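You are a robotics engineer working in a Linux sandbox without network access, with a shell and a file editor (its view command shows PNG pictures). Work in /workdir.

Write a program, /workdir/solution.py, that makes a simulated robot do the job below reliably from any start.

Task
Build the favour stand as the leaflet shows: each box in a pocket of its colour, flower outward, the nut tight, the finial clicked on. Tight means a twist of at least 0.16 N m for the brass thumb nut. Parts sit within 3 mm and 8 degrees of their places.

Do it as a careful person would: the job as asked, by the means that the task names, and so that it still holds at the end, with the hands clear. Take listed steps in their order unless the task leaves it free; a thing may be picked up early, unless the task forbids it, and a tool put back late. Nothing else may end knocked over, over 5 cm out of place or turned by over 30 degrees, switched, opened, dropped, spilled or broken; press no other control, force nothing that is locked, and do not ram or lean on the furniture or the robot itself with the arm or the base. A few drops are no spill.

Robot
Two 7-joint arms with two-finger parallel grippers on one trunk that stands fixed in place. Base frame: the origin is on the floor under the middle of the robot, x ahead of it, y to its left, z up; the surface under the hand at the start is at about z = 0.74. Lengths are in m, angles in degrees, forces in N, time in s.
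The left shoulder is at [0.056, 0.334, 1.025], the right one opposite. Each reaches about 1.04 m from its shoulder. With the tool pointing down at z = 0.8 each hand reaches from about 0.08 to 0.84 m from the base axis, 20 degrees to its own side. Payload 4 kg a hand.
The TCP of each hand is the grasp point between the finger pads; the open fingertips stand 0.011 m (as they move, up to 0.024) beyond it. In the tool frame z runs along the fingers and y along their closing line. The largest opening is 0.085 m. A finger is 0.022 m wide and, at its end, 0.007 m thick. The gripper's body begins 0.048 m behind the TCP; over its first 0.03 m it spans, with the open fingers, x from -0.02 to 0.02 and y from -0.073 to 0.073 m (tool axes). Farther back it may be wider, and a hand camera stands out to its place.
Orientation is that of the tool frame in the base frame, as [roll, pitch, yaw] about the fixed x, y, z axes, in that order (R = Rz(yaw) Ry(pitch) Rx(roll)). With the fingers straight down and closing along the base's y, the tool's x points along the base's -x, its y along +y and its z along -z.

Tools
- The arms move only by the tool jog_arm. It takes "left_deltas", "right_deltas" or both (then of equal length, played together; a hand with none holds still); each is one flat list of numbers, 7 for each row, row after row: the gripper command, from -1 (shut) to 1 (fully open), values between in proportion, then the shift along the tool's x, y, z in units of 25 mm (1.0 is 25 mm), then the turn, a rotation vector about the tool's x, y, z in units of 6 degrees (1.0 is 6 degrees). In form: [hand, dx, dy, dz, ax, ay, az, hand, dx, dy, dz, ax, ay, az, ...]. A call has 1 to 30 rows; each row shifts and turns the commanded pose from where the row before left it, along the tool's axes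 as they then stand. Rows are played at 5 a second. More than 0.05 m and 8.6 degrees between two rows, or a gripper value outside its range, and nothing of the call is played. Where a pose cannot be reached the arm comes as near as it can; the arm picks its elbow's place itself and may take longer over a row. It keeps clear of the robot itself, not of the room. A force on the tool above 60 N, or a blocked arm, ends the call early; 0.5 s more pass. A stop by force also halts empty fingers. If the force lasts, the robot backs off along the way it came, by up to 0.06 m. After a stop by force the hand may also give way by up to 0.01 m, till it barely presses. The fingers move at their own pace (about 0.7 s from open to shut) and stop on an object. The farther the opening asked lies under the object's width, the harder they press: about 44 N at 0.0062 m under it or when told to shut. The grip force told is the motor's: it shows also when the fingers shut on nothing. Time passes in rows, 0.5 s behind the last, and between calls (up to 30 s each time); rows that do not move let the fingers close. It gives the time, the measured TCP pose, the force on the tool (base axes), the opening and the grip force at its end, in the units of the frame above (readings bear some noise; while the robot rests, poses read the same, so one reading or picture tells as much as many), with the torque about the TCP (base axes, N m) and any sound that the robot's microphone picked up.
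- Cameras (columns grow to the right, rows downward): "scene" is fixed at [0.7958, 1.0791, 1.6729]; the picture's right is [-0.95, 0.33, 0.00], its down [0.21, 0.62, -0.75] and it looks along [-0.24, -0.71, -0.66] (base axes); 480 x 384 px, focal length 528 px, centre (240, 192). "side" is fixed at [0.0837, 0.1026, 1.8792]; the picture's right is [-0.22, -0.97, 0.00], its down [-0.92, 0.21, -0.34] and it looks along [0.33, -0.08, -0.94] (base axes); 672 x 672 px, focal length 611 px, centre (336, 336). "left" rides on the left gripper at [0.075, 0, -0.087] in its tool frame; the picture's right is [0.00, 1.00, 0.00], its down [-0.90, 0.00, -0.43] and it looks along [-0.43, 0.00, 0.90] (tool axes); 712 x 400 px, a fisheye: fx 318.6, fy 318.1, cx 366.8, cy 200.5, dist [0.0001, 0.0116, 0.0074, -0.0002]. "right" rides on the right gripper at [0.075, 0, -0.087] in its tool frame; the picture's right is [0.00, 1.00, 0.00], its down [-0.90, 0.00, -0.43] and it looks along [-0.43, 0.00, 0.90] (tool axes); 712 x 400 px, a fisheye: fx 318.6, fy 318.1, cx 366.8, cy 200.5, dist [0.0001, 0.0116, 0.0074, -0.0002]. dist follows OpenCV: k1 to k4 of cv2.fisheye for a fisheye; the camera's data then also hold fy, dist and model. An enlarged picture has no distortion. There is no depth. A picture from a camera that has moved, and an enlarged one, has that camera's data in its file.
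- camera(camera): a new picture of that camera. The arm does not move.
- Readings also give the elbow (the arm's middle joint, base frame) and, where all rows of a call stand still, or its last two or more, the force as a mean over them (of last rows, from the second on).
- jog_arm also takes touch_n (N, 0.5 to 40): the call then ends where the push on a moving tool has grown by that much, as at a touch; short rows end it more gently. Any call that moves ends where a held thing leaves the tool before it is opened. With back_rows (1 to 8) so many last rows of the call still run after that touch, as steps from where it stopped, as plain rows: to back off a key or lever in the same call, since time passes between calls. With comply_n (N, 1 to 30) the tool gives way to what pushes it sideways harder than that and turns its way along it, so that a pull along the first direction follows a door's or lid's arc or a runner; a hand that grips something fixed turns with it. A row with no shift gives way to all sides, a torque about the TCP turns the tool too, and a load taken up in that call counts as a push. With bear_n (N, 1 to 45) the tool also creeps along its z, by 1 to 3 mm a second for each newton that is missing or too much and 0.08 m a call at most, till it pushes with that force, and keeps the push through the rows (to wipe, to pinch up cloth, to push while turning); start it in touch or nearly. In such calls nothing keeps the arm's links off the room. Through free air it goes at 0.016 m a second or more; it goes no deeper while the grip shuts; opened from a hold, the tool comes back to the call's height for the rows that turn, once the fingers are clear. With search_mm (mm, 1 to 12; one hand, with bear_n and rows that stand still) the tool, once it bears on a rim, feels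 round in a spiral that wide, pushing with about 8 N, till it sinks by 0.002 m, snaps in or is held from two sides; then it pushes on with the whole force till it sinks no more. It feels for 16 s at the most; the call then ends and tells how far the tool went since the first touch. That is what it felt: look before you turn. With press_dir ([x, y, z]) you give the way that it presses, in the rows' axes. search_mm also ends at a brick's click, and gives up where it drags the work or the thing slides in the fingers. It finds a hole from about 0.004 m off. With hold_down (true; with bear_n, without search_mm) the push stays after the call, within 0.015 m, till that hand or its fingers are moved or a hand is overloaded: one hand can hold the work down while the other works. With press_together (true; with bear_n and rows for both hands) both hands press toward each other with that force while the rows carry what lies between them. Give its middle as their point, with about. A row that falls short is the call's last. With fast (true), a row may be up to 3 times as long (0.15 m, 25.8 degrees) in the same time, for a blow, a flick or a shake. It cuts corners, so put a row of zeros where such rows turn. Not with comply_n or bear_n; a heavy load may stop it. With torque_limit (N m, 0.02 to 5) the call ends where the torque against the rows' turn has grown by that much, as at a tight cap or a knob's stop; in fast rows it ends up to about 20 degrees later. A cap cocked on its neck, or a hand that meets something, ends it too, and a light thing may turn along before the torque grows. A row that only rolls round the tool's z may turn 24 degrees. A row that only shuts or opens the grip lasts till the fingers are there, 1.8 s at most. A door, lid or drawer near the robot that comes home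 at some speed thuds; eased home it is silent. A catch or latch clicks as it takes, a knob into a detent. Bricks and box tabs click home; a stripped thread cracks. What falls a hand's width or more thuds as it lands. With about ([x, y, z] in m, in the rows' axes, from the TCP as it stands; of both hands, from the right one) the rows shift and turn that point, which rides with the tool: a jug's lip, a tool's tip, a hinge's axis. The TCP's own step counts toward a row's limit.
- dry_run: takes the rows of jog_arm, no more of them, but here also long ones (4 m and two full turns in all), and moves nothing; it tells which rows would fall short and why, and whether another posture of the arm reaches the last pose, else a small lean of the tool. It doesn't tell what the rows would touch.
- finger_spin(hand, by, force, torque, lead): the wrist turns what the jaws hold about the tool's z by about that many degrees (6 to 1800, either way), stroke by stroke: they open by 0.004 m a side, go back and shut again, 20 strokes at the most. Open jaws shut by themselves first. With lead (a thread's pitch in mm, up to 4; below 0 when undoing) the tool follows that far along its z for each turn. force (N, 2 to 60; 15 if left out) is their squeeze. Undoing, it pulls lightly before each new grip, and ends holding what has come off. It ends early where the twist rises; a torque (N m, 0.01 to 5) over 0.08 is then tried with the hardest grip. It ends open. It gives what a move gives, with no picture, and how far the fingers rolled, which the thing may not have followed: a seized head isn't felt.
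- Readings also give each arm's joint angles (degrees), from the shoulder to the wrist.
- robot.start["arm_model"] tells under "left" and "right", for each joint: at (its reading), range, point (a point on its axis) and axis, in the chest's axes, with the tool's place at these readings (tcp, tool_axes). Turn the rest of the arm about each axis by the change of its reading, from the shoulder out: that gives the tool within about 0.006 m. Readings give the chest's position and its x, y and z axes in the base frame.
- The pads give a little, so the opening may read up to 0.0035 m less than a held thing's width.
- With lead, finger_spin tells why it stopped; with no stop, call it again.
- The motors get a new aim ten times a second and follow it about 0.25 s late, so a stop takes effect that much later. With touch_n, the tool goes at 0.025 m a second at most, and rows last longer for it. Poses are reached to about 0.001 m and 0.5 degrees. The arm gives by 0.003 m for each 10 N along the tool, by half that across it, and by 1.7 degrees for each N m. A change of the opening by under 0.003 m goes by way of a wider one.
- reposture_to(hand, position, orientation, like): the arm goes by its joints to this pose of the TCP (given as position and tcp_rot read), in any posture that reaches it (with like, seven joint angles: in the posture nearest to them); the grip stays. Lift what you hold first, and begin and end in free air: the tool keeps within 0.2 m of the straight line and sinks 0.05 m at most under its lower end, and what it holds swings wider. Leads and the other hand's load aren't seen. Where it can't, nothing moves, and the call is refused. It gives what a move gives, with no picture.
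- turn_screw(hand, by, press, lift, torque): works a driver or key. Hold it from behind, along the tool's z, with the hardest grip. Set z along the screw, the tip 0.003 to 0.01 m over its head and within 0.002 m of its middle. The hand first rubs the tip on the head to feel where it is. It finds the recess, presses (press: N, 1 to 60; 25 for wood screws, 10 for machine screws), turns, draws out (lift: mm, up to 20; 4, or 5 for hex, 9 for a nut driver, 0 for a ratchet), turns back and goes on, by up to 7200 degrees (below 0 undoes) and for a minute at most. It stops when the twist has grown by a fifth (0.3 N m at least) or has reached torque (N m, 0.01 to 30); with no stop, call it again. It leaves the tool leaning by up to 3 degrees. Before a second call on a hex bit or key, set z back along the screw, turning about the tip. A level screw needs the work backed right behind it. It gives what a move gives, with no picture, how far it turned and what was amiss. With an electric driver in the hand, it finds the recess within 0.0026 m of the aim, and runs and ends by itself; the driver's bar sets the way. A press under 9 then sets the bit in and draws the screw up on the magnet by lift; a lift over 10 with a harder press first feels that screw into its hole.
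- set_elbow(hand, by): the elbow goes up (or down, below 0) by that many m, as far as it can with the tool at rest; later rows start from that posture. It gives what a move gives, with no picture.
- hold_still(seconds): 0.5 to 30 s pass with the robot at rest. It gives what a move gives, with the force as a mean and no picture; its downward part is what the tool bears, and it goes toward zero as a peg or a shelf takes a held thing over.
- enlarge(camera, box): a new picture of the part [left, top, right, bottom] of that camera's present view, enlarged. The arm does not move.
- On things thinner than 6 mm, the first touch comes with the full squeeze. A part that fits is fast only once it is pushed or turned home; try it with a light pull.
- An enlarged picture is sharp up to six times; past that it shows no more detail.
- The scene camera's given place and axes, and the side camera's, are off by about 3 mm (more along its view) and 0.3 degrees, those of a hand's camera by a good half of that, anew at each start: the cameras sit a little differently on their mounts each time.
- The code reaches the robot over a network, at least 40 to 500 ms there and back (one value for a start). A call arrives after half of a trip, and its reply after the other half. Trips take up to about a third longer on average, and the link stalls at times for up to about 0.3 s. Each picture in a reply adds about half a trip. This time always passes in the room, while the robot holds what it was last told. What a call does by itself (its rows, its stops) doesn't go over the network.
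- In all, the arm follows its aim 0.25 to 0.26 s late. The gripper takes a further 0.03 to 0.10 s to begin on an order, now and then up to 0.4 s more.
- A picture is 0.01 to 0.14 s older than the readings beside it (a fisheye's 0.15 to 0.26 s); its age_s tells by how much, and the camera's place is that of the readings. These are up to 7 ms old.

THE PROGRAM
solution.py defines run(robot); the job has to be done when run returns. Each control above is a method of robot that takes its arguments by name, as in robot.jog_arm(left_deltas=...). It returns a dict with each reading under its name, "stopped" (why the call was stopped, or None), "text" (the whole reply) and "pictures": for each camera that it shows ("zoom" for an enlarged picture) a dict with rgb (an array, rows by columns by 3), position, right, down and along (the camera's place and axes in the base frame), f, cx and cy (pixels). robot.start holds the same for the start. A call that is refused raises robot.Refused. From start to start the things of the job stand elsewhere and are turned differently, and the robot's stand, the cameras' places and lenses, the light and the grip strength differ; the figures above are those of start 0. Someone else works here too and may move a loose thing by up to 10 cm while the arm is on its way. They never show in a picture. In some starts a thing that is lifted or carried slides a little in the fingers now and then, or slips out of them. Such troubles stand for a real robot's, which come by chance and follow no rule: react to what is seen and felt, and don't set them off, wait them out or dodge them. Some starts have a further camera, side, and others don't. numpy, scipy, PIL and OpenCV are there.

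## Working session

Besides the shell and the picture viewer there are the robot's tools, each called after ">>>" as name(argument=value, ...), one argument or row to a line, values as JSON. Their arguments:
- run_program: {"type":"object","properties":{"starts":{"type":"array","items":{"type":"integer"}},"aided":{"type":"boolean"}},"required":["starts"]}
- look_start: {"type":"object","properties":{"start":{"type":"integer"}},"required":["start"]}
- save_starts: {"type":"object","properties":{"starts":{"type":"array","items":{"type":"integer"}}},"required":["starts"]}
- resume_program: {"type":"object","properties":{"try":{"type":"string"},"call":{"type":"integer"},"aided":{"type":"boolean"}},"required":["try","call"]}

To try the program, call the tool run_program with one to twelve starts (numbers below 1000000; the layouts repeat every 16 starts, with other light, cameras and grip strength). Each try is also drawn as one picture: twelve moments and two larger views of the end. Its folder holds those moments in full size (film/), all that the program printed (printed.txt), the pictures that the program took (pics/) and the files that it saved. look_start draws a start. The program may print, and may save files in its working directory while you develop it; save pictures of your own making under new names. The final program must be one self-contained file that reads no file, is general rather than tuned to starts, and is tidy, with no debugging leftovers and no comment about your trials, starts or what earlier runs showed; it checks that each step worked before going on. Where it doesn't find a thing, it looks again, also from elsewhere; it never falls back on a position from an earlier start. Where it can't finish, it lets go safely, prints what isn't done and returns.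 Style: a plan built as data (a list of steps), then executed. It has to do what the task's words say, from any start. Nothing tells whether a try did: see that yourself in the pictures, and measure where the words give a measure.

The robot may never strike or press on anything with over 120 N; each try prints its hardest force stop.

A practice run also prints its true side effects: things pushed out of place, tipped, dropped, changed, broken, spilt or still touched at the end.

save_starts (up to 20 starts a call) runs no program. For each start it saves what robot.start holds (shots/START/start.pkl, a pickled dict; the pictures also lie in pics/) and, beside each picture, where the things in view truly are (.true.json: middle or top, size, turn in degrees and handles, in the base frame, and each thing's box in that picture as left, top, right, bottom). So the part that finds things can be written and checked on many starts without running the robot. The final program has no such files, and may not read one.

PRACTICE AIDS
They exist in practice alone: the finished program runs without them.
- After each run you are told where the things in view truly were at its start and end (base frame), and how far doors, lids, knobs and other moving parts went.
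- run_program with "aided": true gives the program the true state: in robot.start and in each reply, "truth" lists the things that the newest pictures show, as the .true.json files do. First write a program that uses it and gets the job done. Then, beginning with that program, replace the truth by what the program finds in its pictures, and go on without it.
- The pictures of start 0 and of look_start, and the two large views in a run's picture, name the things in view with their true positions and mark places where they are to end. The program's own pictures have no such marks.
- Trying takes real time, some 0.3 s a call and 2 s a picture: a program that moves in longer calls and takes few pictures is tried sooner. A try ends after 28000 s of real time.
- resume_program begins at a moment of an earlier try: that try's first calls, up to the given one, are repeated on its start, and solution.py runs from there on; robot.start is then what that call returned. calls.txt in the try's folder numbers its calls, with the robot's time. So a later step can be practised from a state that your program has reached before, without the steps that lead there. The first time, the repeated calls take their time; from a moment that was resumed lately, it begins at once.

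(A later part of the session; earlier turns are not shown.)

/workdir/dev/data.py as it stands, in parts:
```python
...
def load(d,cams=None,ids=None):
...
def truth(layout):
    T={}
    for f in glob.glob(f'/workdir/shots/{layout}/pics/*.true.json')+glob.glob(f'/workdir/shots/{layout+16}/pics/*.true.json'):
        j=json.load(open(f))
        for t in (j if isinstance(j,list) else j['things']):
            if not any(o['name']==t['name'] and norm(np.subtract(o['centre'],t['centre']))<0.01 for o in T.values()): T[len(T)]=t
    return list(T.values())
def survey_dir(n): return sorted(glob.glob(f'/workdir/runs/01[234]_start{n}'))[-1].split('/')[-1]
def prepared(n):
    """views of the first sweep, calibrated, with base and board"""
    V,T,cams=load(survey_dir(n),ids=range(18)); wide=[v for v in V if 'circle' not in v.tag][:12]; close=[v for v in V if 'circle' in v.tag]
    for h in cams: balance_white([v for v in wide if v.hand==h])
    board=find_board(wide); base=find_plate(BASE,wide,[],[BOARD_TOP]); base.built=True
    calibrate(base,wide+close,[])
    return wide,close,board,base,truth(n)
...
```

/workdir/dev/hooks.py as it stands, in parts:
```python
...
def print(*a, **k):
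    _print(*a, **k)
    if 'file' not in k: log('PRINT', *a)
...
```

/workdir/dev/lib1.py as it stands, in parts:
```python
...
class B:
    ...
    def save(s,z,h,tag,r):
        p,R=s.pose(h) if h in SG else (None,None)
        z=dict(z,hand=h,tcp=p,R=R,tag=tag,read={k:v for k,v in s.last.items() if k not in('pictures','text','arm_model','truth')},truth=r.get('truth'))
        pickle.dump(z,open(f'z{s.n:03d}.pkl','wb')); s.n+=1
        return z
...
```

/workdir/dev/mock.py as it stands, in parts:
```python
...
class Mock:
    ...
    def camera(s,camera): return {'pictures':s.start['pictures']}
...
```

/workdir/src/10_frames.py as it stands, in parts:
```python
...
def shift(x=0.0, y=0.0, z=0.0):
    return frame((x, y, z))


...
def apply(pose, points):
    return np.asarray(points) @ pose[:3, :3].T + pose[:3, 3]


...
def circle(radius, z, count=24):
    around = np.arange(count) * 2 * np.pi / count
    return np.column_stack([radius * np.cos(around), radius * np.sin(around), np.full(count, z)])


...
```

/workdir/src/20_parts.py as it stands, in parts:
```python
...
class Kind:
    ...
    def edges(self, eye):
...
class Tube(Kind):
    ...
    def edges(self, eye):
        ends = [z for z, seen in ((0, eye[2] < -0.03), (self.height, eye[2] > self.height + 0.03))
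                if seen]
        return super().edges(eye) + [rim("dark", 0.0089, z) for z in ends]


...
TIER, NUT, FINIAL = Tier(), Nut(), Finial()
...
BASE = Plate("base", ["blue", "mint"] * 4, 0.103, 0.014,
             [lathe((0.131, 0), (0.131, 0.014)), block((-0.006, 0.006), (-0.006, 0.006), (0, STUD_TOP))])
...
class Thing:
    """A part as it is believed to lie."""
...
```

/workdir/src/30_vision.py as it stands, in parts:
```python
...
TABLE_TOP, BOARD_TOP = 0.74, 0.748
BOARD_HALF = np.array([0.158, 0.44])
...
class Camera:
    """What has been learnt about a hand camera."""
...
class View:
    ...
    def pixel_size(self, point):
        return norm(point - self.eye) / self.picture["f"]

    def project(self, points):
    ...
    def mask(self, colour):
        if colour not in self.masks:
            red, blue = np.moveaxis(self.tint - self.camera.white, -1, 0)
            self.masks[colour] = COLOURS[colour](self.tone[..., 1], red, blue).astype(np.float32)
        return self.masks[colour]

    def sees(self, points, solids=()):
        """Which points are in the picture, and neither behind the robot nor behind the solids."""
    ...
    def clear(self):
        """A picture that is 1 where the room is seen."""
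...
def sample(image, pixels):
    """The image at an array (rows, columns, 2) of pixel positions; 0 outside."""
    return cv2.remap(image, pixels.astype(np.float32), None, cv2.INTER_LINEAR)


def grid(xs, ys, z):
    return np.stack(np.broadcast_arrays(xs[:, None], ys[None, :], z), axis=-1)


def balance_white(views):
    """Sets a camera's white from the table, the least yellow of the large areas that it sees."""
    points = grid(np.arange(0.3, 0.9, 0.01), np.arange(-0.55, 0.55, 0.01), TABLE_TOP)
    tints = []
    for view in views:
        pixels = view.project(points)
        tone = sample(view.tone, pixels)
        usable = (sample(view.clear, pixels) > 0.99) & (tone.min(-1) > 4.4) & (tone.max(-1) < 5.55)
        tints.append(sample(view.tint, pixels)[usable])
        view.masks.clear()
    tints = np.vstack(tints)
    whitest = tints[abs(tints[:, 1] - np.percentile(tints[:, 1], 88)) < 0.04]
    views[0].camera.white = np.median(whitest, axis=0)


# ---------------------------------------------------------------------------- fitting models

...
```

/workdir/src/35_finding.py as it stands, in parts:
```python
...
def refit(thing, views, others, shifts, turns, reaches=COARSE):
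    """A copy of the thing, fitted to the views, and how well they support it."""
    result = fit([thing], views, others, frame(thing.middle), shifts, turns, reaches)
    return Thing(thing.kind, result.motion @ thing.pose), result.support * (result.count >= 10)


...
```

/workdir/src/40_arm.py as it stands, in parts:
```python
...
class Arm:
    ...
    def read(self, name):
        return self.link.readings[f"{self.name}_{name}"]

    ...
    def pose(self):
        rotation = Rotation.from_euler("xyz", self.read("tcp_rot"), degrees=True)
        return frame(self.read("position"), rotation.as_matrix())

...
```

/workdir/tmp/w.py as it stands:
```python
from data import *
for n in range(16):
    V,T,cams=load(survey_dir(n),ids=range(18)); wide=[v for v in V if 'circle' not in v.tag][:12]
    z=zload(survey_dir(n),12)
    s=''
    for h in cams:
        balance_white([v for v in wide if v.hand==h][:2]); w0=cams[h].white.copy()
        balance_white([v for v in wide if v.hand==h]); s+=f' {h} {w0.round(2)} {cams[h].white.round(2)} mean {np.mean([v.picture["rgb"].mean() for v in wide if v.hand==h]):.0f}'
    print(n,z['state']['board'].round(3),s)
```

View /workdir/tmp/m.png

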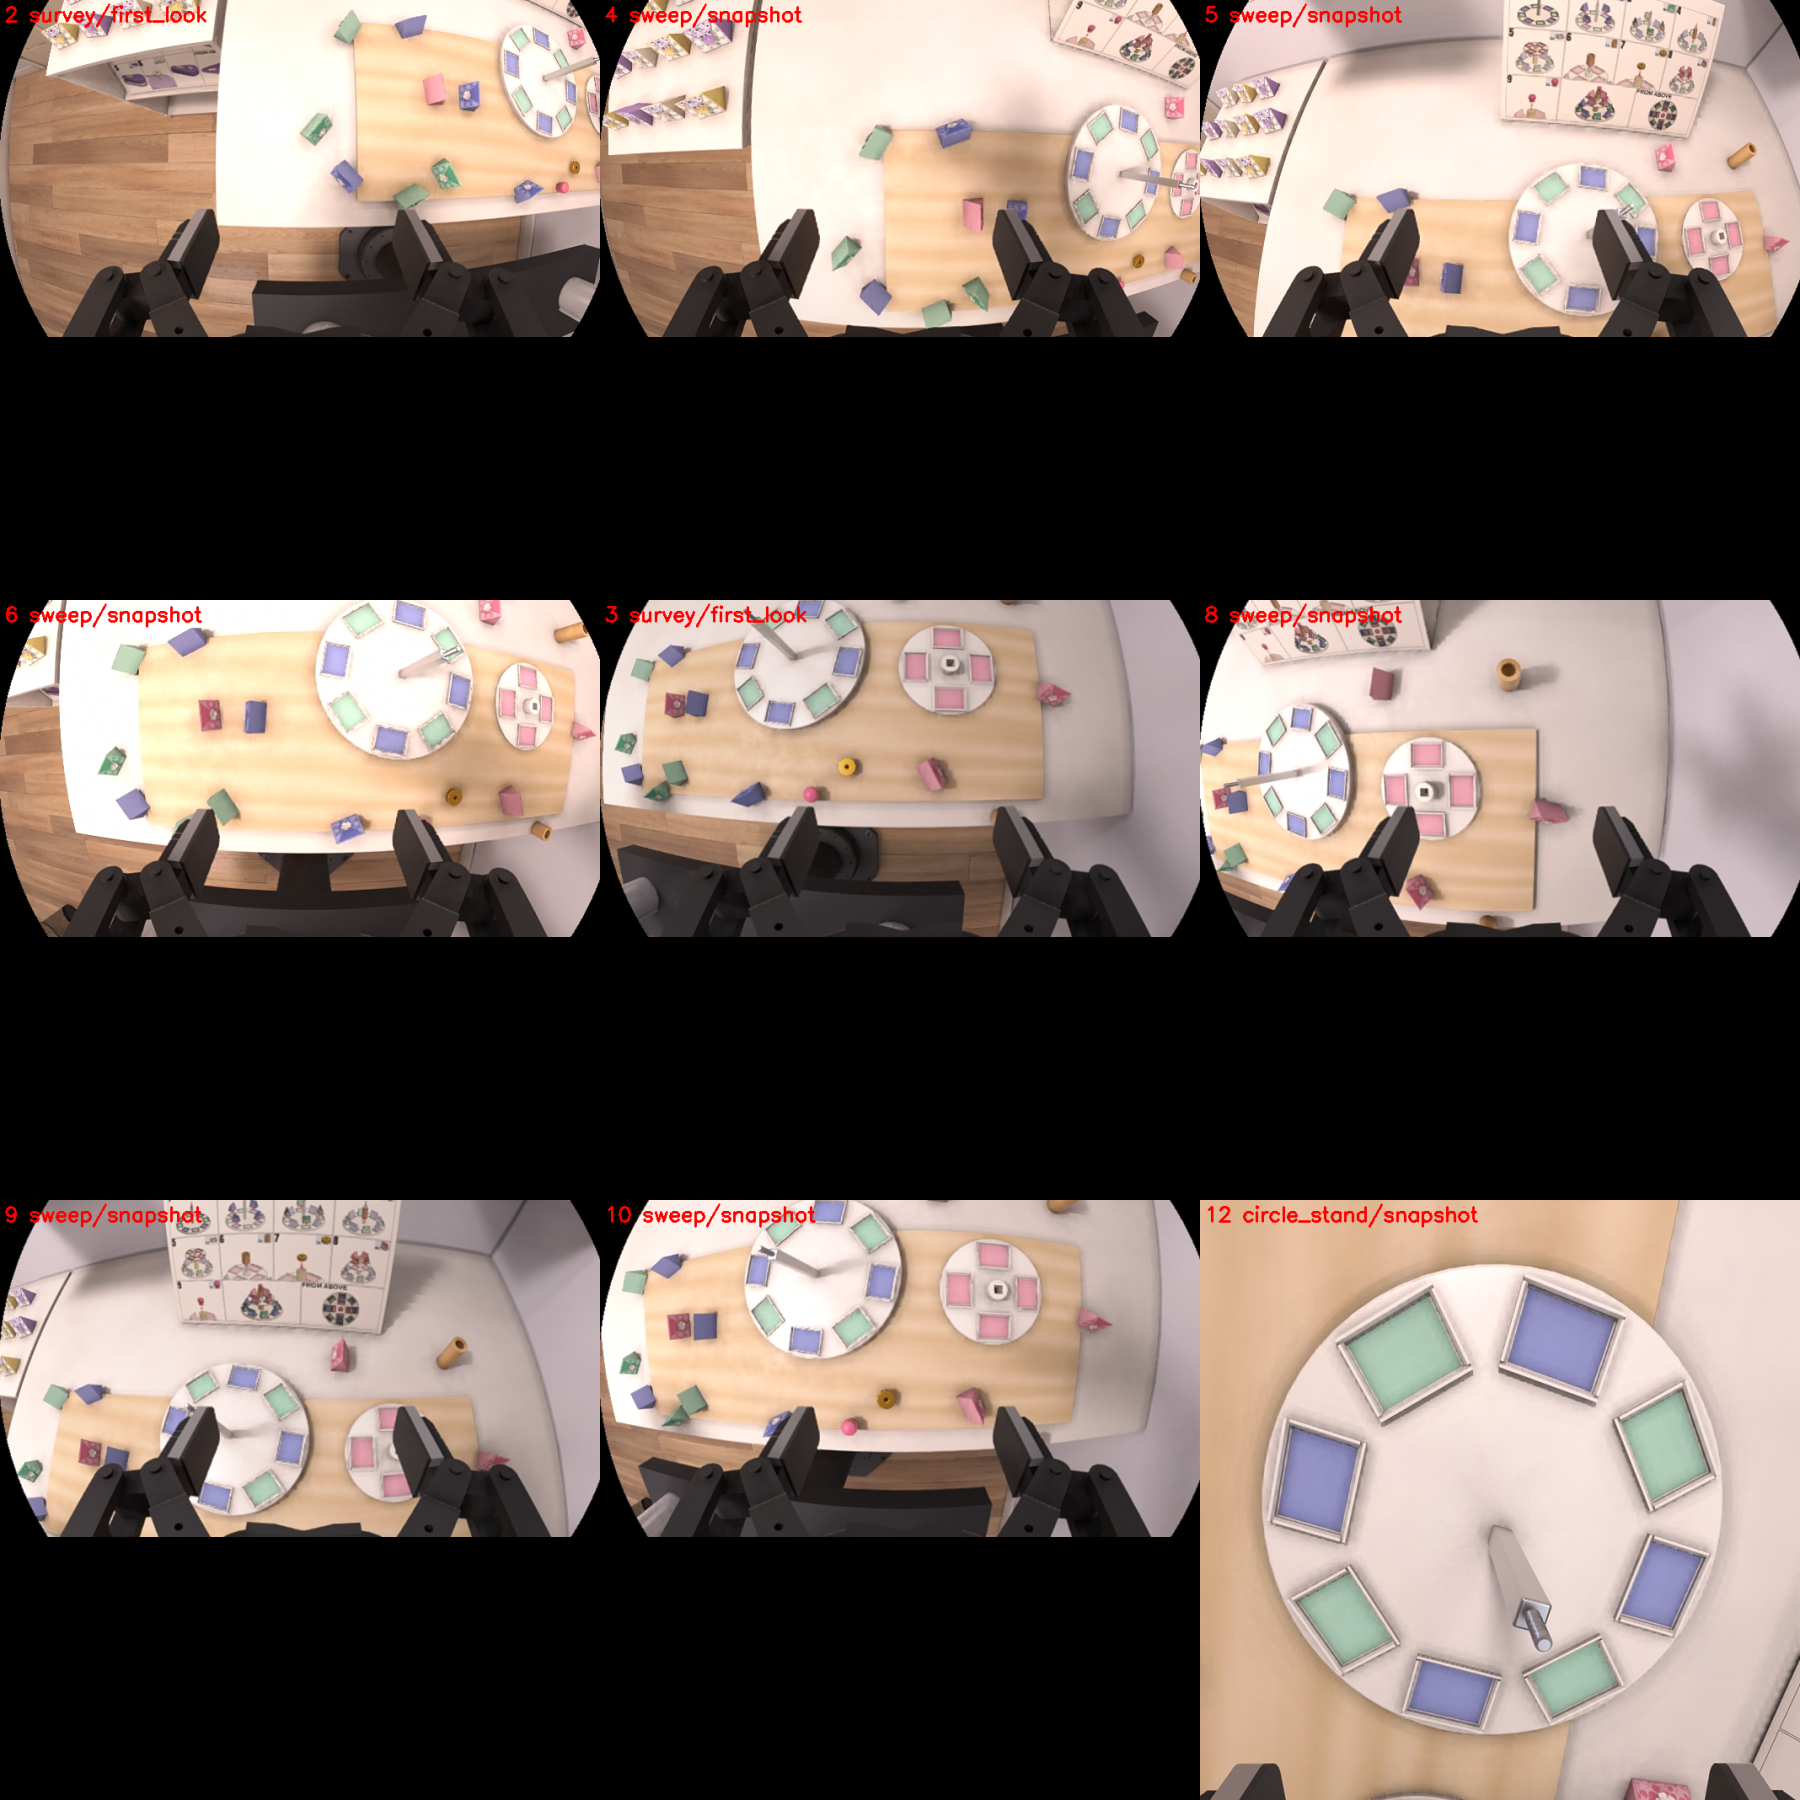

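```bash
cd /workdir; echo $PYTHONPATH; cat > dev/py <<'E'
#!/bin/bash
PYTHONPATH=$PYTHONPATH:/workdir/dev exec python "$@"
E
chmod +x dev/py; dev/py tmp/w.py
```

```text
0 [ 0.492 -0.012  0.   ]  left [ 0.04 -0.03] [ 0.04 -0.03] mean 158 right [0.04 0.  ] [ 0.04 -0.  ] mean 152
1 [ 0.392 -0.064  0.   ]  left [ 0.09 -0.  ] [ 0.09 -0.  ] mean 165 right [ 0.07 -0.01] [ 0.06 -0.01] mean 146
2 [0.444 0.04  0.   ]  left [ 0.14 -0.04] [ 0.13 -0.05] mean 165 right [ 0.12 -0.05] [ 0.12 -0.05] mean 142
3 [ 0.492 -0.06   0.   ]  left [ 0.07 -0.02] [ 0.06 -0.02] mean 168 right [ 0.06 -0.02] [ 0.06 -0.02] mean 161
4 [ 0.392 -0.056  0.   ]  left [ 0.07 -0.04] [ 0.07 -0.04] mean 140 right [ 0.09 -0.05] [ 0.09 -0.05] mean 144
5 [0.544 0.036 0.   ]  left [ 0.11 -0.06] [ 0.11 -0.06] mean 151 right [ 0.11 -0.06] [ 0.11 -0.06] mean 149
6 [0.592 0.04  0.   ]  left [ 0.13 -0.05] [ 0.13 -0.05] mean 153 right [ 0.08 -0.03] [ 0.08 -0.03] mean 157
7 [ 0.444 -0.056  0.   ]  left [ 0.08 -0.03] [ 0.08 -0.03] mean 139 right [ 0.09 -0.03] [ 0.09 -0.03] mean 143
8 [ 0.544 -0.108  0.   ]  left [ 0.09 -0.06] [ 0.09 -0.06] mean 150 right [ 0.1  -0.04] [ 0.1  -0.04] mean 134
9 [ 0.396 -0.008  0.   ]  left [ 0.07 -0.03] [ 0.07 -0.03] mean 171 right [ 0.04 -0.01] [ 0.04 -0.01] mean 163
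10 [ 0.44  -0.108  0.   ]  left [ 0.09 -0.08] [ 0.09 -0.08] mean 147 right [ 0.1  -0.08] [ 0.1  -0.08] mean 143
11 [ 0.492 -0.16   0.   ]  left [0.31 0.03] [0.26 0.01] mean 169 right [ 0.07 -0.03] [ 0.08 -0.03] mean 153
12 [ 0.396 -0.06   0.   ]  left [ 0.1  -0.03] [ 0.1  -0.03] mean 164 right [ 0.06 -0.01] [ 0.06 -0.01] mean 155
13 [0.492 0.088 0.   ]  left [ 0.07 -0.04] [ 0.07 -0.04] mean 139 right [ 0.05 -0.03] [ 0.05 -0.03] mean 144
14 [ 0.44  -0.112  0.   ]  left [ 0.09 -0.06] [ 0.09 -0.06] mean 161 right [ 0.1  -0.07] [ 0.1  -0.07] mean 154
15 [0.396 0.04  0.   ]  left [ 0.11 -0.04] [ 0.11 -0.04] mean 185 right [ 0.12 -0.05] [ 0.12 -0.06] mean 166
```

```bash
cd /workdir; python - <<'E'
s=open('src/30_vision.py').read()
a=s.index('def balance_white'); b=s.index('# ---------------------------------------------------------------------------- fitting')
s=s[:a]+'''def balance_white(views):
    """Sets a camera's white from the table: the commonest tint there that is not far from grey."""
    points = grid(np.arange(0.3, 0.9, 0.005), np.arange(-0.55, 0.55, 0.005), TABLE_TOP)
    bins, counts = np.arange(-0.3025, 0.3, 0.005), 0.01
    for view in views:
        pixels = view.project(points)
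        tone = sample(view.tone, pixels)
        usable = (sample(view.clear, pixels) > 0.99) & (tone.min(-1) > 4.4) & (tone.max(-1) < 5.55)
        counts += np.histogram2d(*sample(view.tint, pixels)[usable].T, (bins, bins))[0]
        view.masks.clear()
    tints = grid(bins[1:], bins[1:], 0)[..., :2] - 0.0025
    likely = cv2.GaussianBlur(counts, (0, 0), 3) * np.exp(-0.5 * (norm(tints, axis=2) / 0.1) ** 2)
    views[0].camera.white = tints[np.unravel_index(likely.argmax(), likely.shape)]


'''+s[b:]
open('src/30_vision.py','w').write(s)
E
dev/py tmp/w.py | cut -c1-150
cat > tmp/w2.py <<'E'
from data import *
import pickle
P={}
rows=[]
for n in range(16):
    wide,close,board,base,T=prepared(n)
    P[n]=dict(cams={v.hand:(v.camera.mount,v.camera.white) for v in wide},board=board,base=base.pose)
    ims=[]
    for name in ('pillar','collar'):
        t=next(t for t in T if name in t['name']); c=np.array(t['centre'])
        vs=sorted([v for v in wide if v.sees(c[None]+[[0,0,0],[0,0,0.02]]).all() and v.id not in (1,11)],key=lambda v:v.pixel_size(c))[:4]
        for v in vs:
            p=v.project(c); r=0.055/v.pixel_size(c); g=(p+ (np.indices((110,110)).T-55)*r/55)
            ims.append(sample(v.picture['rgb'],g))
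        while len(ims)%4: ims.append(np.zeros((110,110,3),np.uint8))
    rows.append(np.hstack(ims))
pickle.dump(P,open('tmp/prep.pkl','wb'))
from PIL import Image
Image.fromarray(np.hstack([np.vstack(rows[:8]),np.vstack(rows[8:])])).save('tmp/m.png')
E
dev/py tmp/w2.py
```

```text
0 [ 0.492 -0.012  0.   ]  left [ 0.04 -0.03] [ 0.04 -0.03] mean 158 right [0.04 0.  ] [ 0.04 -0.  ] mean 152
1 [ 0.392 -0.064  0.   ]  left [ 0.09 -0.  ] [ 0.09 -0.  ] mean 165 right [ 0.06 -0.01] [ 0.06 -0.01] mean 146
2 [0.444 0.04  0.   ]  left [ 0.14 -0.04] [ 0.13 -0.04] mean 165 right [ 0.12 -0.05] [ 0.12 -0.05] mean 142
3 [ 0.492 -0.06   0.   ]  left [ 0.07 -0.02] [ 0.06 -0.02] mean 168 right [ 0.07 -0.02] [ 0.06 -0.02] mean 161
4 [ 0.392 -0.056  0.   ]  left [ 0.07 -0.04] [ 0.07 -0.04] mean 140 right [ 0.09 -0.05] [ 0.09 -0.05] mean 144
5 [0.544 0.036 0.   ]  left [ 0.11 -0.06] [ 0.11 -0.06] mean 151 right [ 0.11 -0.06] [ 0.11 -0.06] mean 149
6 [0.592 0.04  0.   ]  left [ 0.12 -0.05] [ 0.12 -0.05] mean 153 right [ 0.08 -0.02] [ 0.08 -0.02] mean 157
7 [ 0.444 -0.056  0.   ]  left [ 0.08 -0.03] [ 0.08 -0.03] mean 139 right [ 0.09 -0.03] [ 0.09 -0.03] mean 143
8 [ 0.544 -0.108  0.   ]  left [ 0.09 -0.05] [ 0.09 -0.05] mean 150 right [ 0.09 -0.04] [ 0.09 -0.04] mean 134
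9 [ 0.396 -0.008  0.   ]  left [ 0.07 -0.02] [ 0.07 -0.02] mean 171 right [ 0.04 -0.01] [ 0.04 -0.01] mean 163
10 [ 0.44  -0.108  0.   ]  left [ 0.09 -0.08] [ 0.09 -0.08] mean 147 right [ 0.1  -0.08] [ 0.1  -0.08] mean 143
11 [ 0.492 -0.16   0.   ]  left [ 0.12 -0.05] [ 0.12 -0.05] mean 169 right [ 0.07 -0.03] [ 0.08 -0.03] mean 153
12 [ 0.396 -0.06   0.   ]  left [ 0.1  -0.02] [ 0.09 -0.02] mean 164 right [ 0.06 -0.01] [ 0.06 -0.01] mean 155
13 [0.492 0.088 0.   ]  left [ 0.07 -0.04] [ 0.07 -0.04] mean 139 right [ 0.05 -0.03] [ 0.05 -0.03] mean 144
14 [ 0.44  -0.112  0.   ]  left [ 0.09 -0.06] [ 0.09 -0.06] mean 161 right [ 0.1  -0.06] [ 0.1  -0.06] mean 154
15 [0.396 0.04  0.   ]  left [ 0.11 -0.03] [ 0.11 -0.03] mean 185 right [ 0.12 -0.05] [ 0.12 -0.05] mean 166
```

View /workdir/tmp/m.png

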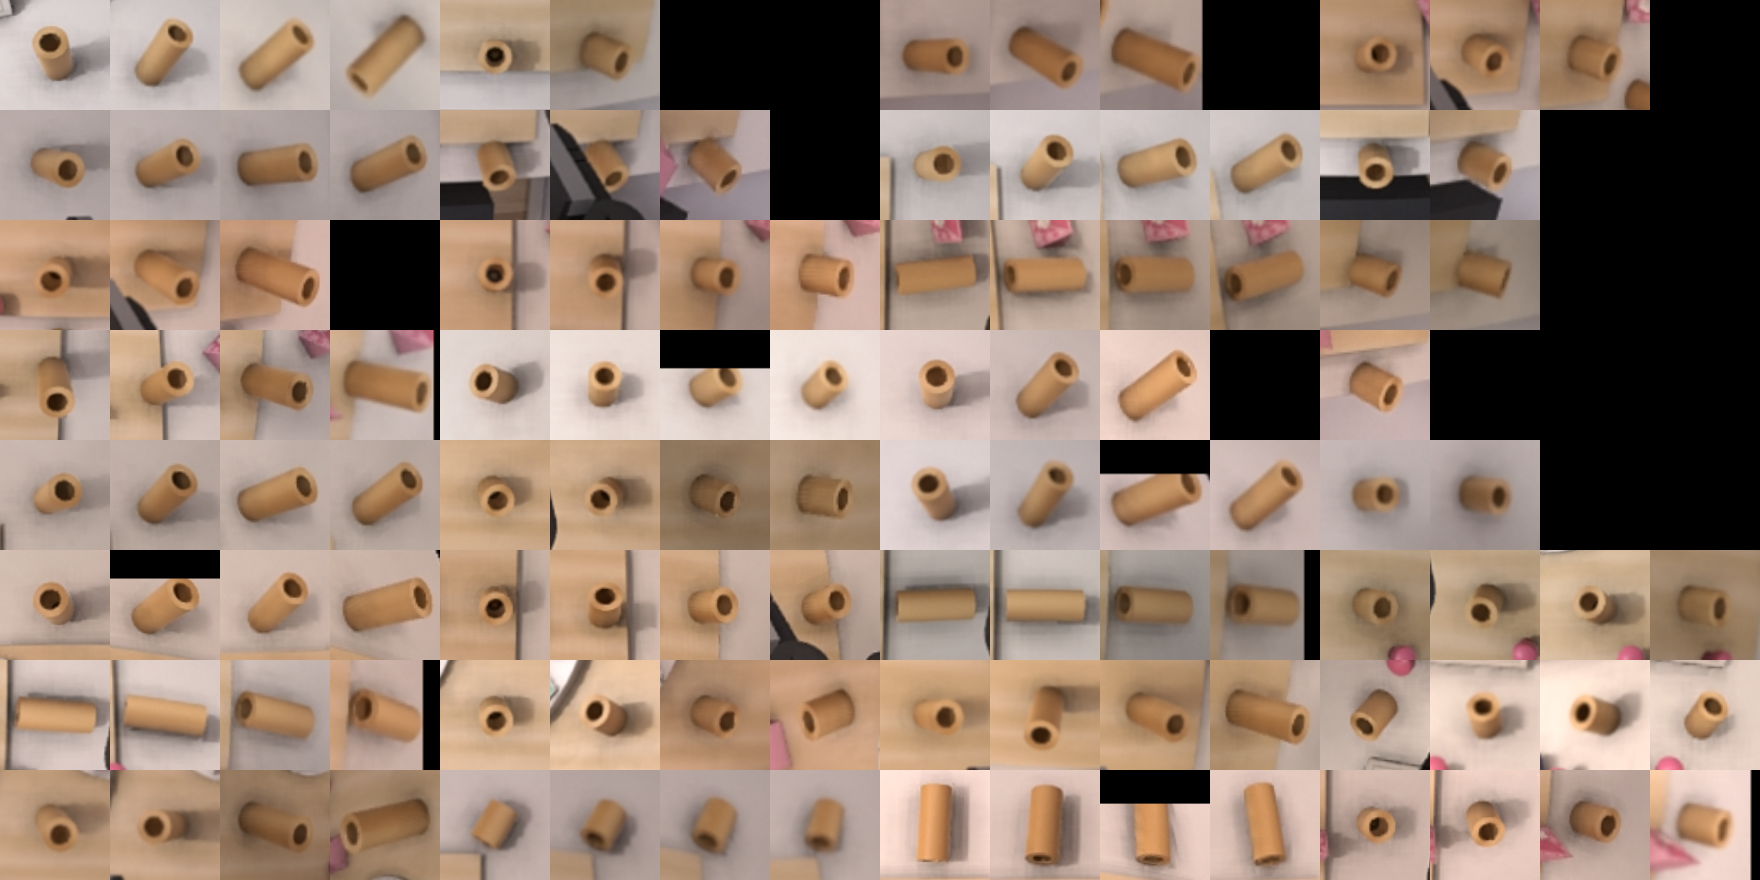

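```bash
cd /workdir; cat >> dev/data.py <<'E'
def quick(n):
    P=pickle.load(open('/workdir/tmp/prep.pkl','rb'))[n]; cams={}
    for h,(m,w) in P['cams'].items(): cams[h]=Camera(); cams[h].mount=m; cams[h].white=w
    V,T,_=load(survey_dir(n),cams,ids=range(12))
    return V,P['board'],Thing(BASE,P['base'],True),truth(n)
E
cat > tmp/w3.py <<'E'
from data import *
import matplotlib; 
pts={'board':[], 'wood':[], 'brass':[]}
for n in range(16):
    V,board,base,T=quick(n)
    log=[l for l in open(f'runs/{survey_dir(n)}/log.txt') if ' END ' in l][0]
    import re
    nut=np.array(eval(re.search(r'nut(\[[^]]*\])',log).group(1)))
    s=f'{n:2d}'
    for v in V:
        if v.id not in (3,8,10,6): continue
        rel=np.dstack([v.tint-v.camera.white,v.tone[...,1]])
        g=grid(np.arange(-0.14,0.14,0.01)+board[0],np.arange(-0.42,0.42,0.01)+board[1],BOARD_TOP); p=v.project(g)
        ok=(sample(v.clear,p)>0.99)&(sample(v.mask('board'),p)>0.9); b=sample(rel,p)[ok]; pts['board'].append(b[::7])
        s+=f' |{v.id} b{np.median(-b[:,1]):.2f}/{np.percentile(-b[:,1],93):.2f}'
        for t in T:
            if 'pillar' in t['name'] or 'collar' in t['name']:
                c=np.array(t['centre'])+circle(0.01,0,12)
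                if v.sees(c).all():
                    w=sample(rel,v.project(c)[None])[0]; pts['wood'].append(w); s+=f' w{np.percentile(-w[:,1],25):.2f}'
        c=nut+circle(0.009,0,12)
        if v.sees(c).all(): w=sample(rel,v.project(c)[None])[0]; pts['brass'].append(w); s+=f' n{np.median(-w[:,1]):.2f}'
    print(s)
im=np.full((600,1400,3),255,np.uint8)
for k,col in (('board',(0,160,0)),('wood',(255,0,0)),('brass',(0,0,255))):
    for r,b,l in np.vstack(pts[k]):
        cv2.circle(im,(int(-b*500),int((5.7-l)*280)),1,col,-1); cv2.circle(im,(int(700-b*500),int(500-r*900)),1,col,-1)
for x in range(0,1400,50): cv2.line(im,(x,0),(x,600),(200,200,200))
from PIL import Image; Image.fromarray(im).save('tmp/m.png')
E
sed -i 's/^import matplotlib; //' tmp/w3.py; dev/py tmp/w3.py
```

```text
 0 |3 b0.14/0.18 w0.28 n0.93 |6 b0.16/0.20 w0.32 w0.32 n0.92 |8 b0.14/0.18 w0.27 n0.98 |10 b0.15/0.18 n0.91
 1 |3 b0.15/0.18 w0.34 w0.33 n0.95 |6 b0.15/0.19 w0.32 n0.91 |8 b0.14/0.18 w0.28 n0.96 |10 b0.15/0.19 w0.34 n0.91
 2 |3 b0.16/0.19 w0.28 w0.29 n1.02 |6 b0.16/0.21 w0.36 w0.35 n0.85 |8 b0.16/0.19 w0.33 |10 b0.16/0.20 w0.34 w0.34
 3 |3 b0.15/0.18 w0.37 n0.92 |6 b0.15/0.20 w0.41 w0.30 n0.91 |8 b0.15/0.18 w0.29 w0.27 |10 b0.15/0.19 w0.40 n1.00
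 4 |3 b0.17/0.20 w0.34 w0.28 n0.93 |6 b0.17/0.21 w0.33 n0.90 |8 b0.16/0.20 w0.30 n0.97 |10 b0.17/0.20 w0.32 w0.29 n0.94
 5 |3 b0.15/0.18 w0.33 n0.98 |6 b0.16/0.20 w0.32 w0.34 n0.86 |8 b0.15/0.19 w0.25 w0.27 n0.96 |10 b0.15/0.19 w0.33 w0.34 n0.90
 6 |3 b0.15/0.18 w0.30 w0.29 n0.95 |6 b0.16/0.21 w0.30 w0.33 n0.84 |8 b0.15/0.19 w0.30 n0.94 |10 b0.15/0.20 w0.31 w0.31 n0.90
 7 |3 b0.16/0.20 w0.28 w0.30 n0.92 |6 b0.16/0.21 w0.33 w0.34 n0.88 |8 b0.15/0.19 w0.30 n0.98 |10 b0.16/0.20 w0.30 w0.33 n0.94
 8 |3 b0.17/0.20 n0.83 |6 b0.17/0.21 w0.40 w0.34 n0.91 |8 b0.15/0.19 |10 b0.16/0.20 w0.41 w0.33 n1.03
 9 |3 b0.15/0.18 w0.28 w0.30 n0.94 |6 b0.16/0.20 w0.34 n0.91 |8 b0.15/0.18 w0.27 n0.91 |10 b0.15/0.19 w0.32 n0.96
10 |3 b0.16/0.20 w0.32 n1.02 |6 b0.17/0.21 w0.31 w0.32 n0.96 |8 b0.16/0.20 w0.33 |10 b0.17/0.21 w0.32 w0.33 n1.04
11 |3 b0.15/0.19 n0.94 |6 b0.16/0.20 w0.32 n0.92 |8 b0.15/0.19 w0.26 |10 b0.15/0.19 n1.00
12 |3 b0.16/0.19 w0.33 w0.31 n0.90 |6 b0.17/0.21 w0.33 n0.92 |8 b0.15/0.19 w0.26 n0.97 |10 b0.16/0.20 w0.31 n0.93
13 |3 b0.15/0.18 w0.30 w0.28 |6 b0.16/0.21 w0.30 w0.32 n0.85 |8 b0.14/0.19 w0.30 w0.34 n1.00 |10 b0.15/0.19 w0.31 w0.33 n0.96
14 |3 b0.17/0.20 w0.31 |6 b0.17/0.21 w0.36 n0.86 |8 b0.16/0.20 w0.34 w0.28 |10 b0.16/0.20 w0.36 n0.84
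15 |3 b0.15/0.18 w0.37 w0.29 n0.97 |6 b0.16/0.20 w0.36 w0.31 n0.78 |8 b0.15/0.18 w0.35 w0.31 n0.97 |10 b0.15/0.19 w0.37 w0.31 n0.89
```

View /workdir/tmp/m.png

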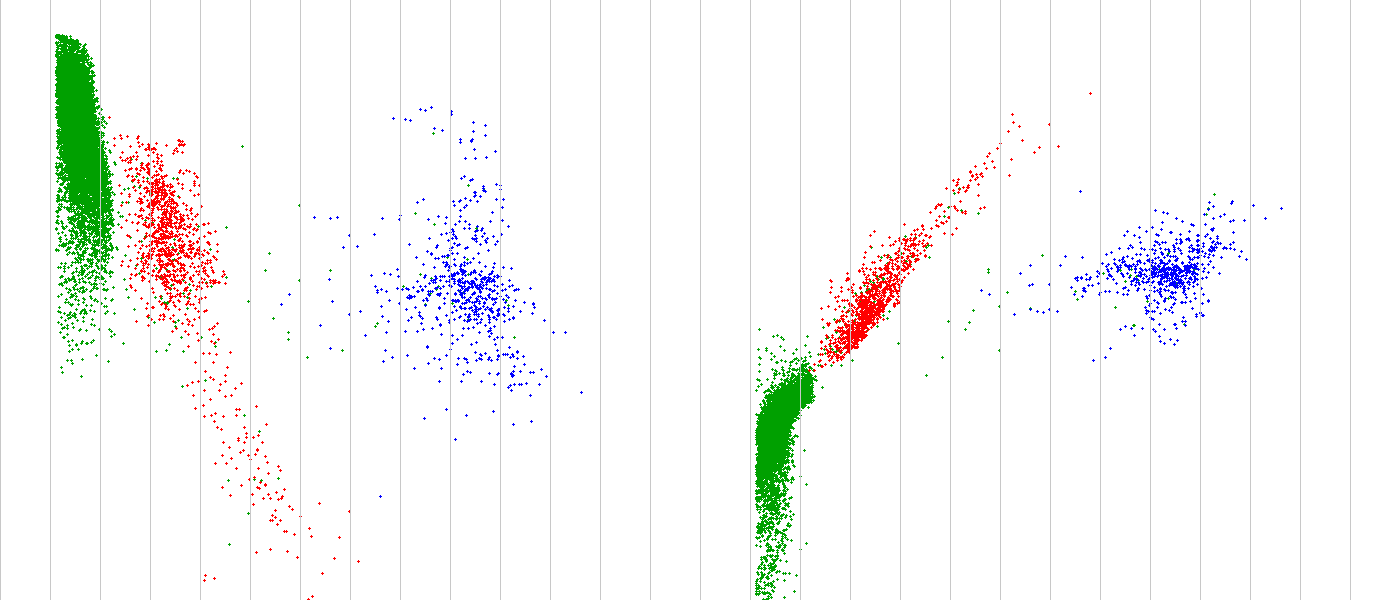

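```bash
cd /workdir; cat > tmp/w4.py <<'E'
from data import *
import re
rows=[]
for n in (2,5,6,7,8,10,12,13):
    V,board,base,T=quick(n)
    log=[l for l in open(f'runs/{survey_dir(n)}/log.txt') if ' END ' in l][0]
    c=np.array(eval(re.search(r'nut(\[[^]]*\])',log).group(1)))
    top=BOARD_TOP if (abs(c-board)[:2]<BOARD_HALF).all() else TABLE_TOP
    nut,ag=refit(Thing(NUT,shift(c[0],c[1],top)),V,[],(0.004,0.004,0.003),(0.1,0.1,1))
    print(n,top,nut.pose[:3,3].round(4),ag, (c-board).round(3))
    vs=sorted([v for v in V if v.sees(c[None]+[[0,0,0],[0,0,0.01]]).all() and v.id not in (11,7)],key=lambda v:v.pixel_size(c))[:4]
    ims=[]
    for v in vs:
        p=v.project(c); r=0.028/v.pixel_size(c); g=(p+ (np.indices((200,200)).T-100)*r/100)
        im=cv2.remap(v.picture['rgb'],g.astype(np.float32),None,cv2.INTER_CUBIC)
        for e in nut.kind.edges(apply(inv(nut.pose),v.eye)):
            for q in (v.project(apply(nut.pose,e.points))-p)*100/r+100: cv2.circle(im,tuple(q.round().astype(int)),1,(0,0,255),-1)
        ims.append(im)
    while len(ims)%4: ims.append(np.zeros((200,200,3),np.uint8))
    rows.append(np.hstack(ims))
from PIL import Image
Image.fromarray(np.hstack([np.vstack(rows[:4]),np.vstack(rows[4:])])).save('tmp/m.png')
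E
dev/py tmp/w4.py
```

```text
2 0.74 [ 0.2561 -0.3291  0.7427] 1.0 [-0.188 -0.369  0.75 ]
5 0.74 [ 0.4679 -0.4947  0.7421] 0.9754369159224359 [-0.076 -0.531  0.748]
6 0.74 [ 0.4938 -0.4303  0.7425] 1.0 [-0.098 -0.47   0.749]
7 0.748 [ 0.5066 -0.4626  0.7491] 1.0 [ 0.063 -0.407  0.756]
8 0.74 [ 0.3481 -0.2903  0.7421] 1.0 [-0.196 -0.182  0.749]
10 0.748 [ 0.2917 -0.3045  0.7492] 1.0 [-0.148 -0.196  0.756]
12 0.748 [ 0.4683 -0.4494  0.749 ] 1.0 [ 0.072 -0.389  0.755]
13 0.74 [ 0.7238 -0.3373  0.7395] 0.9781694295086931 [ 0.231 -0.424  0.747]
```

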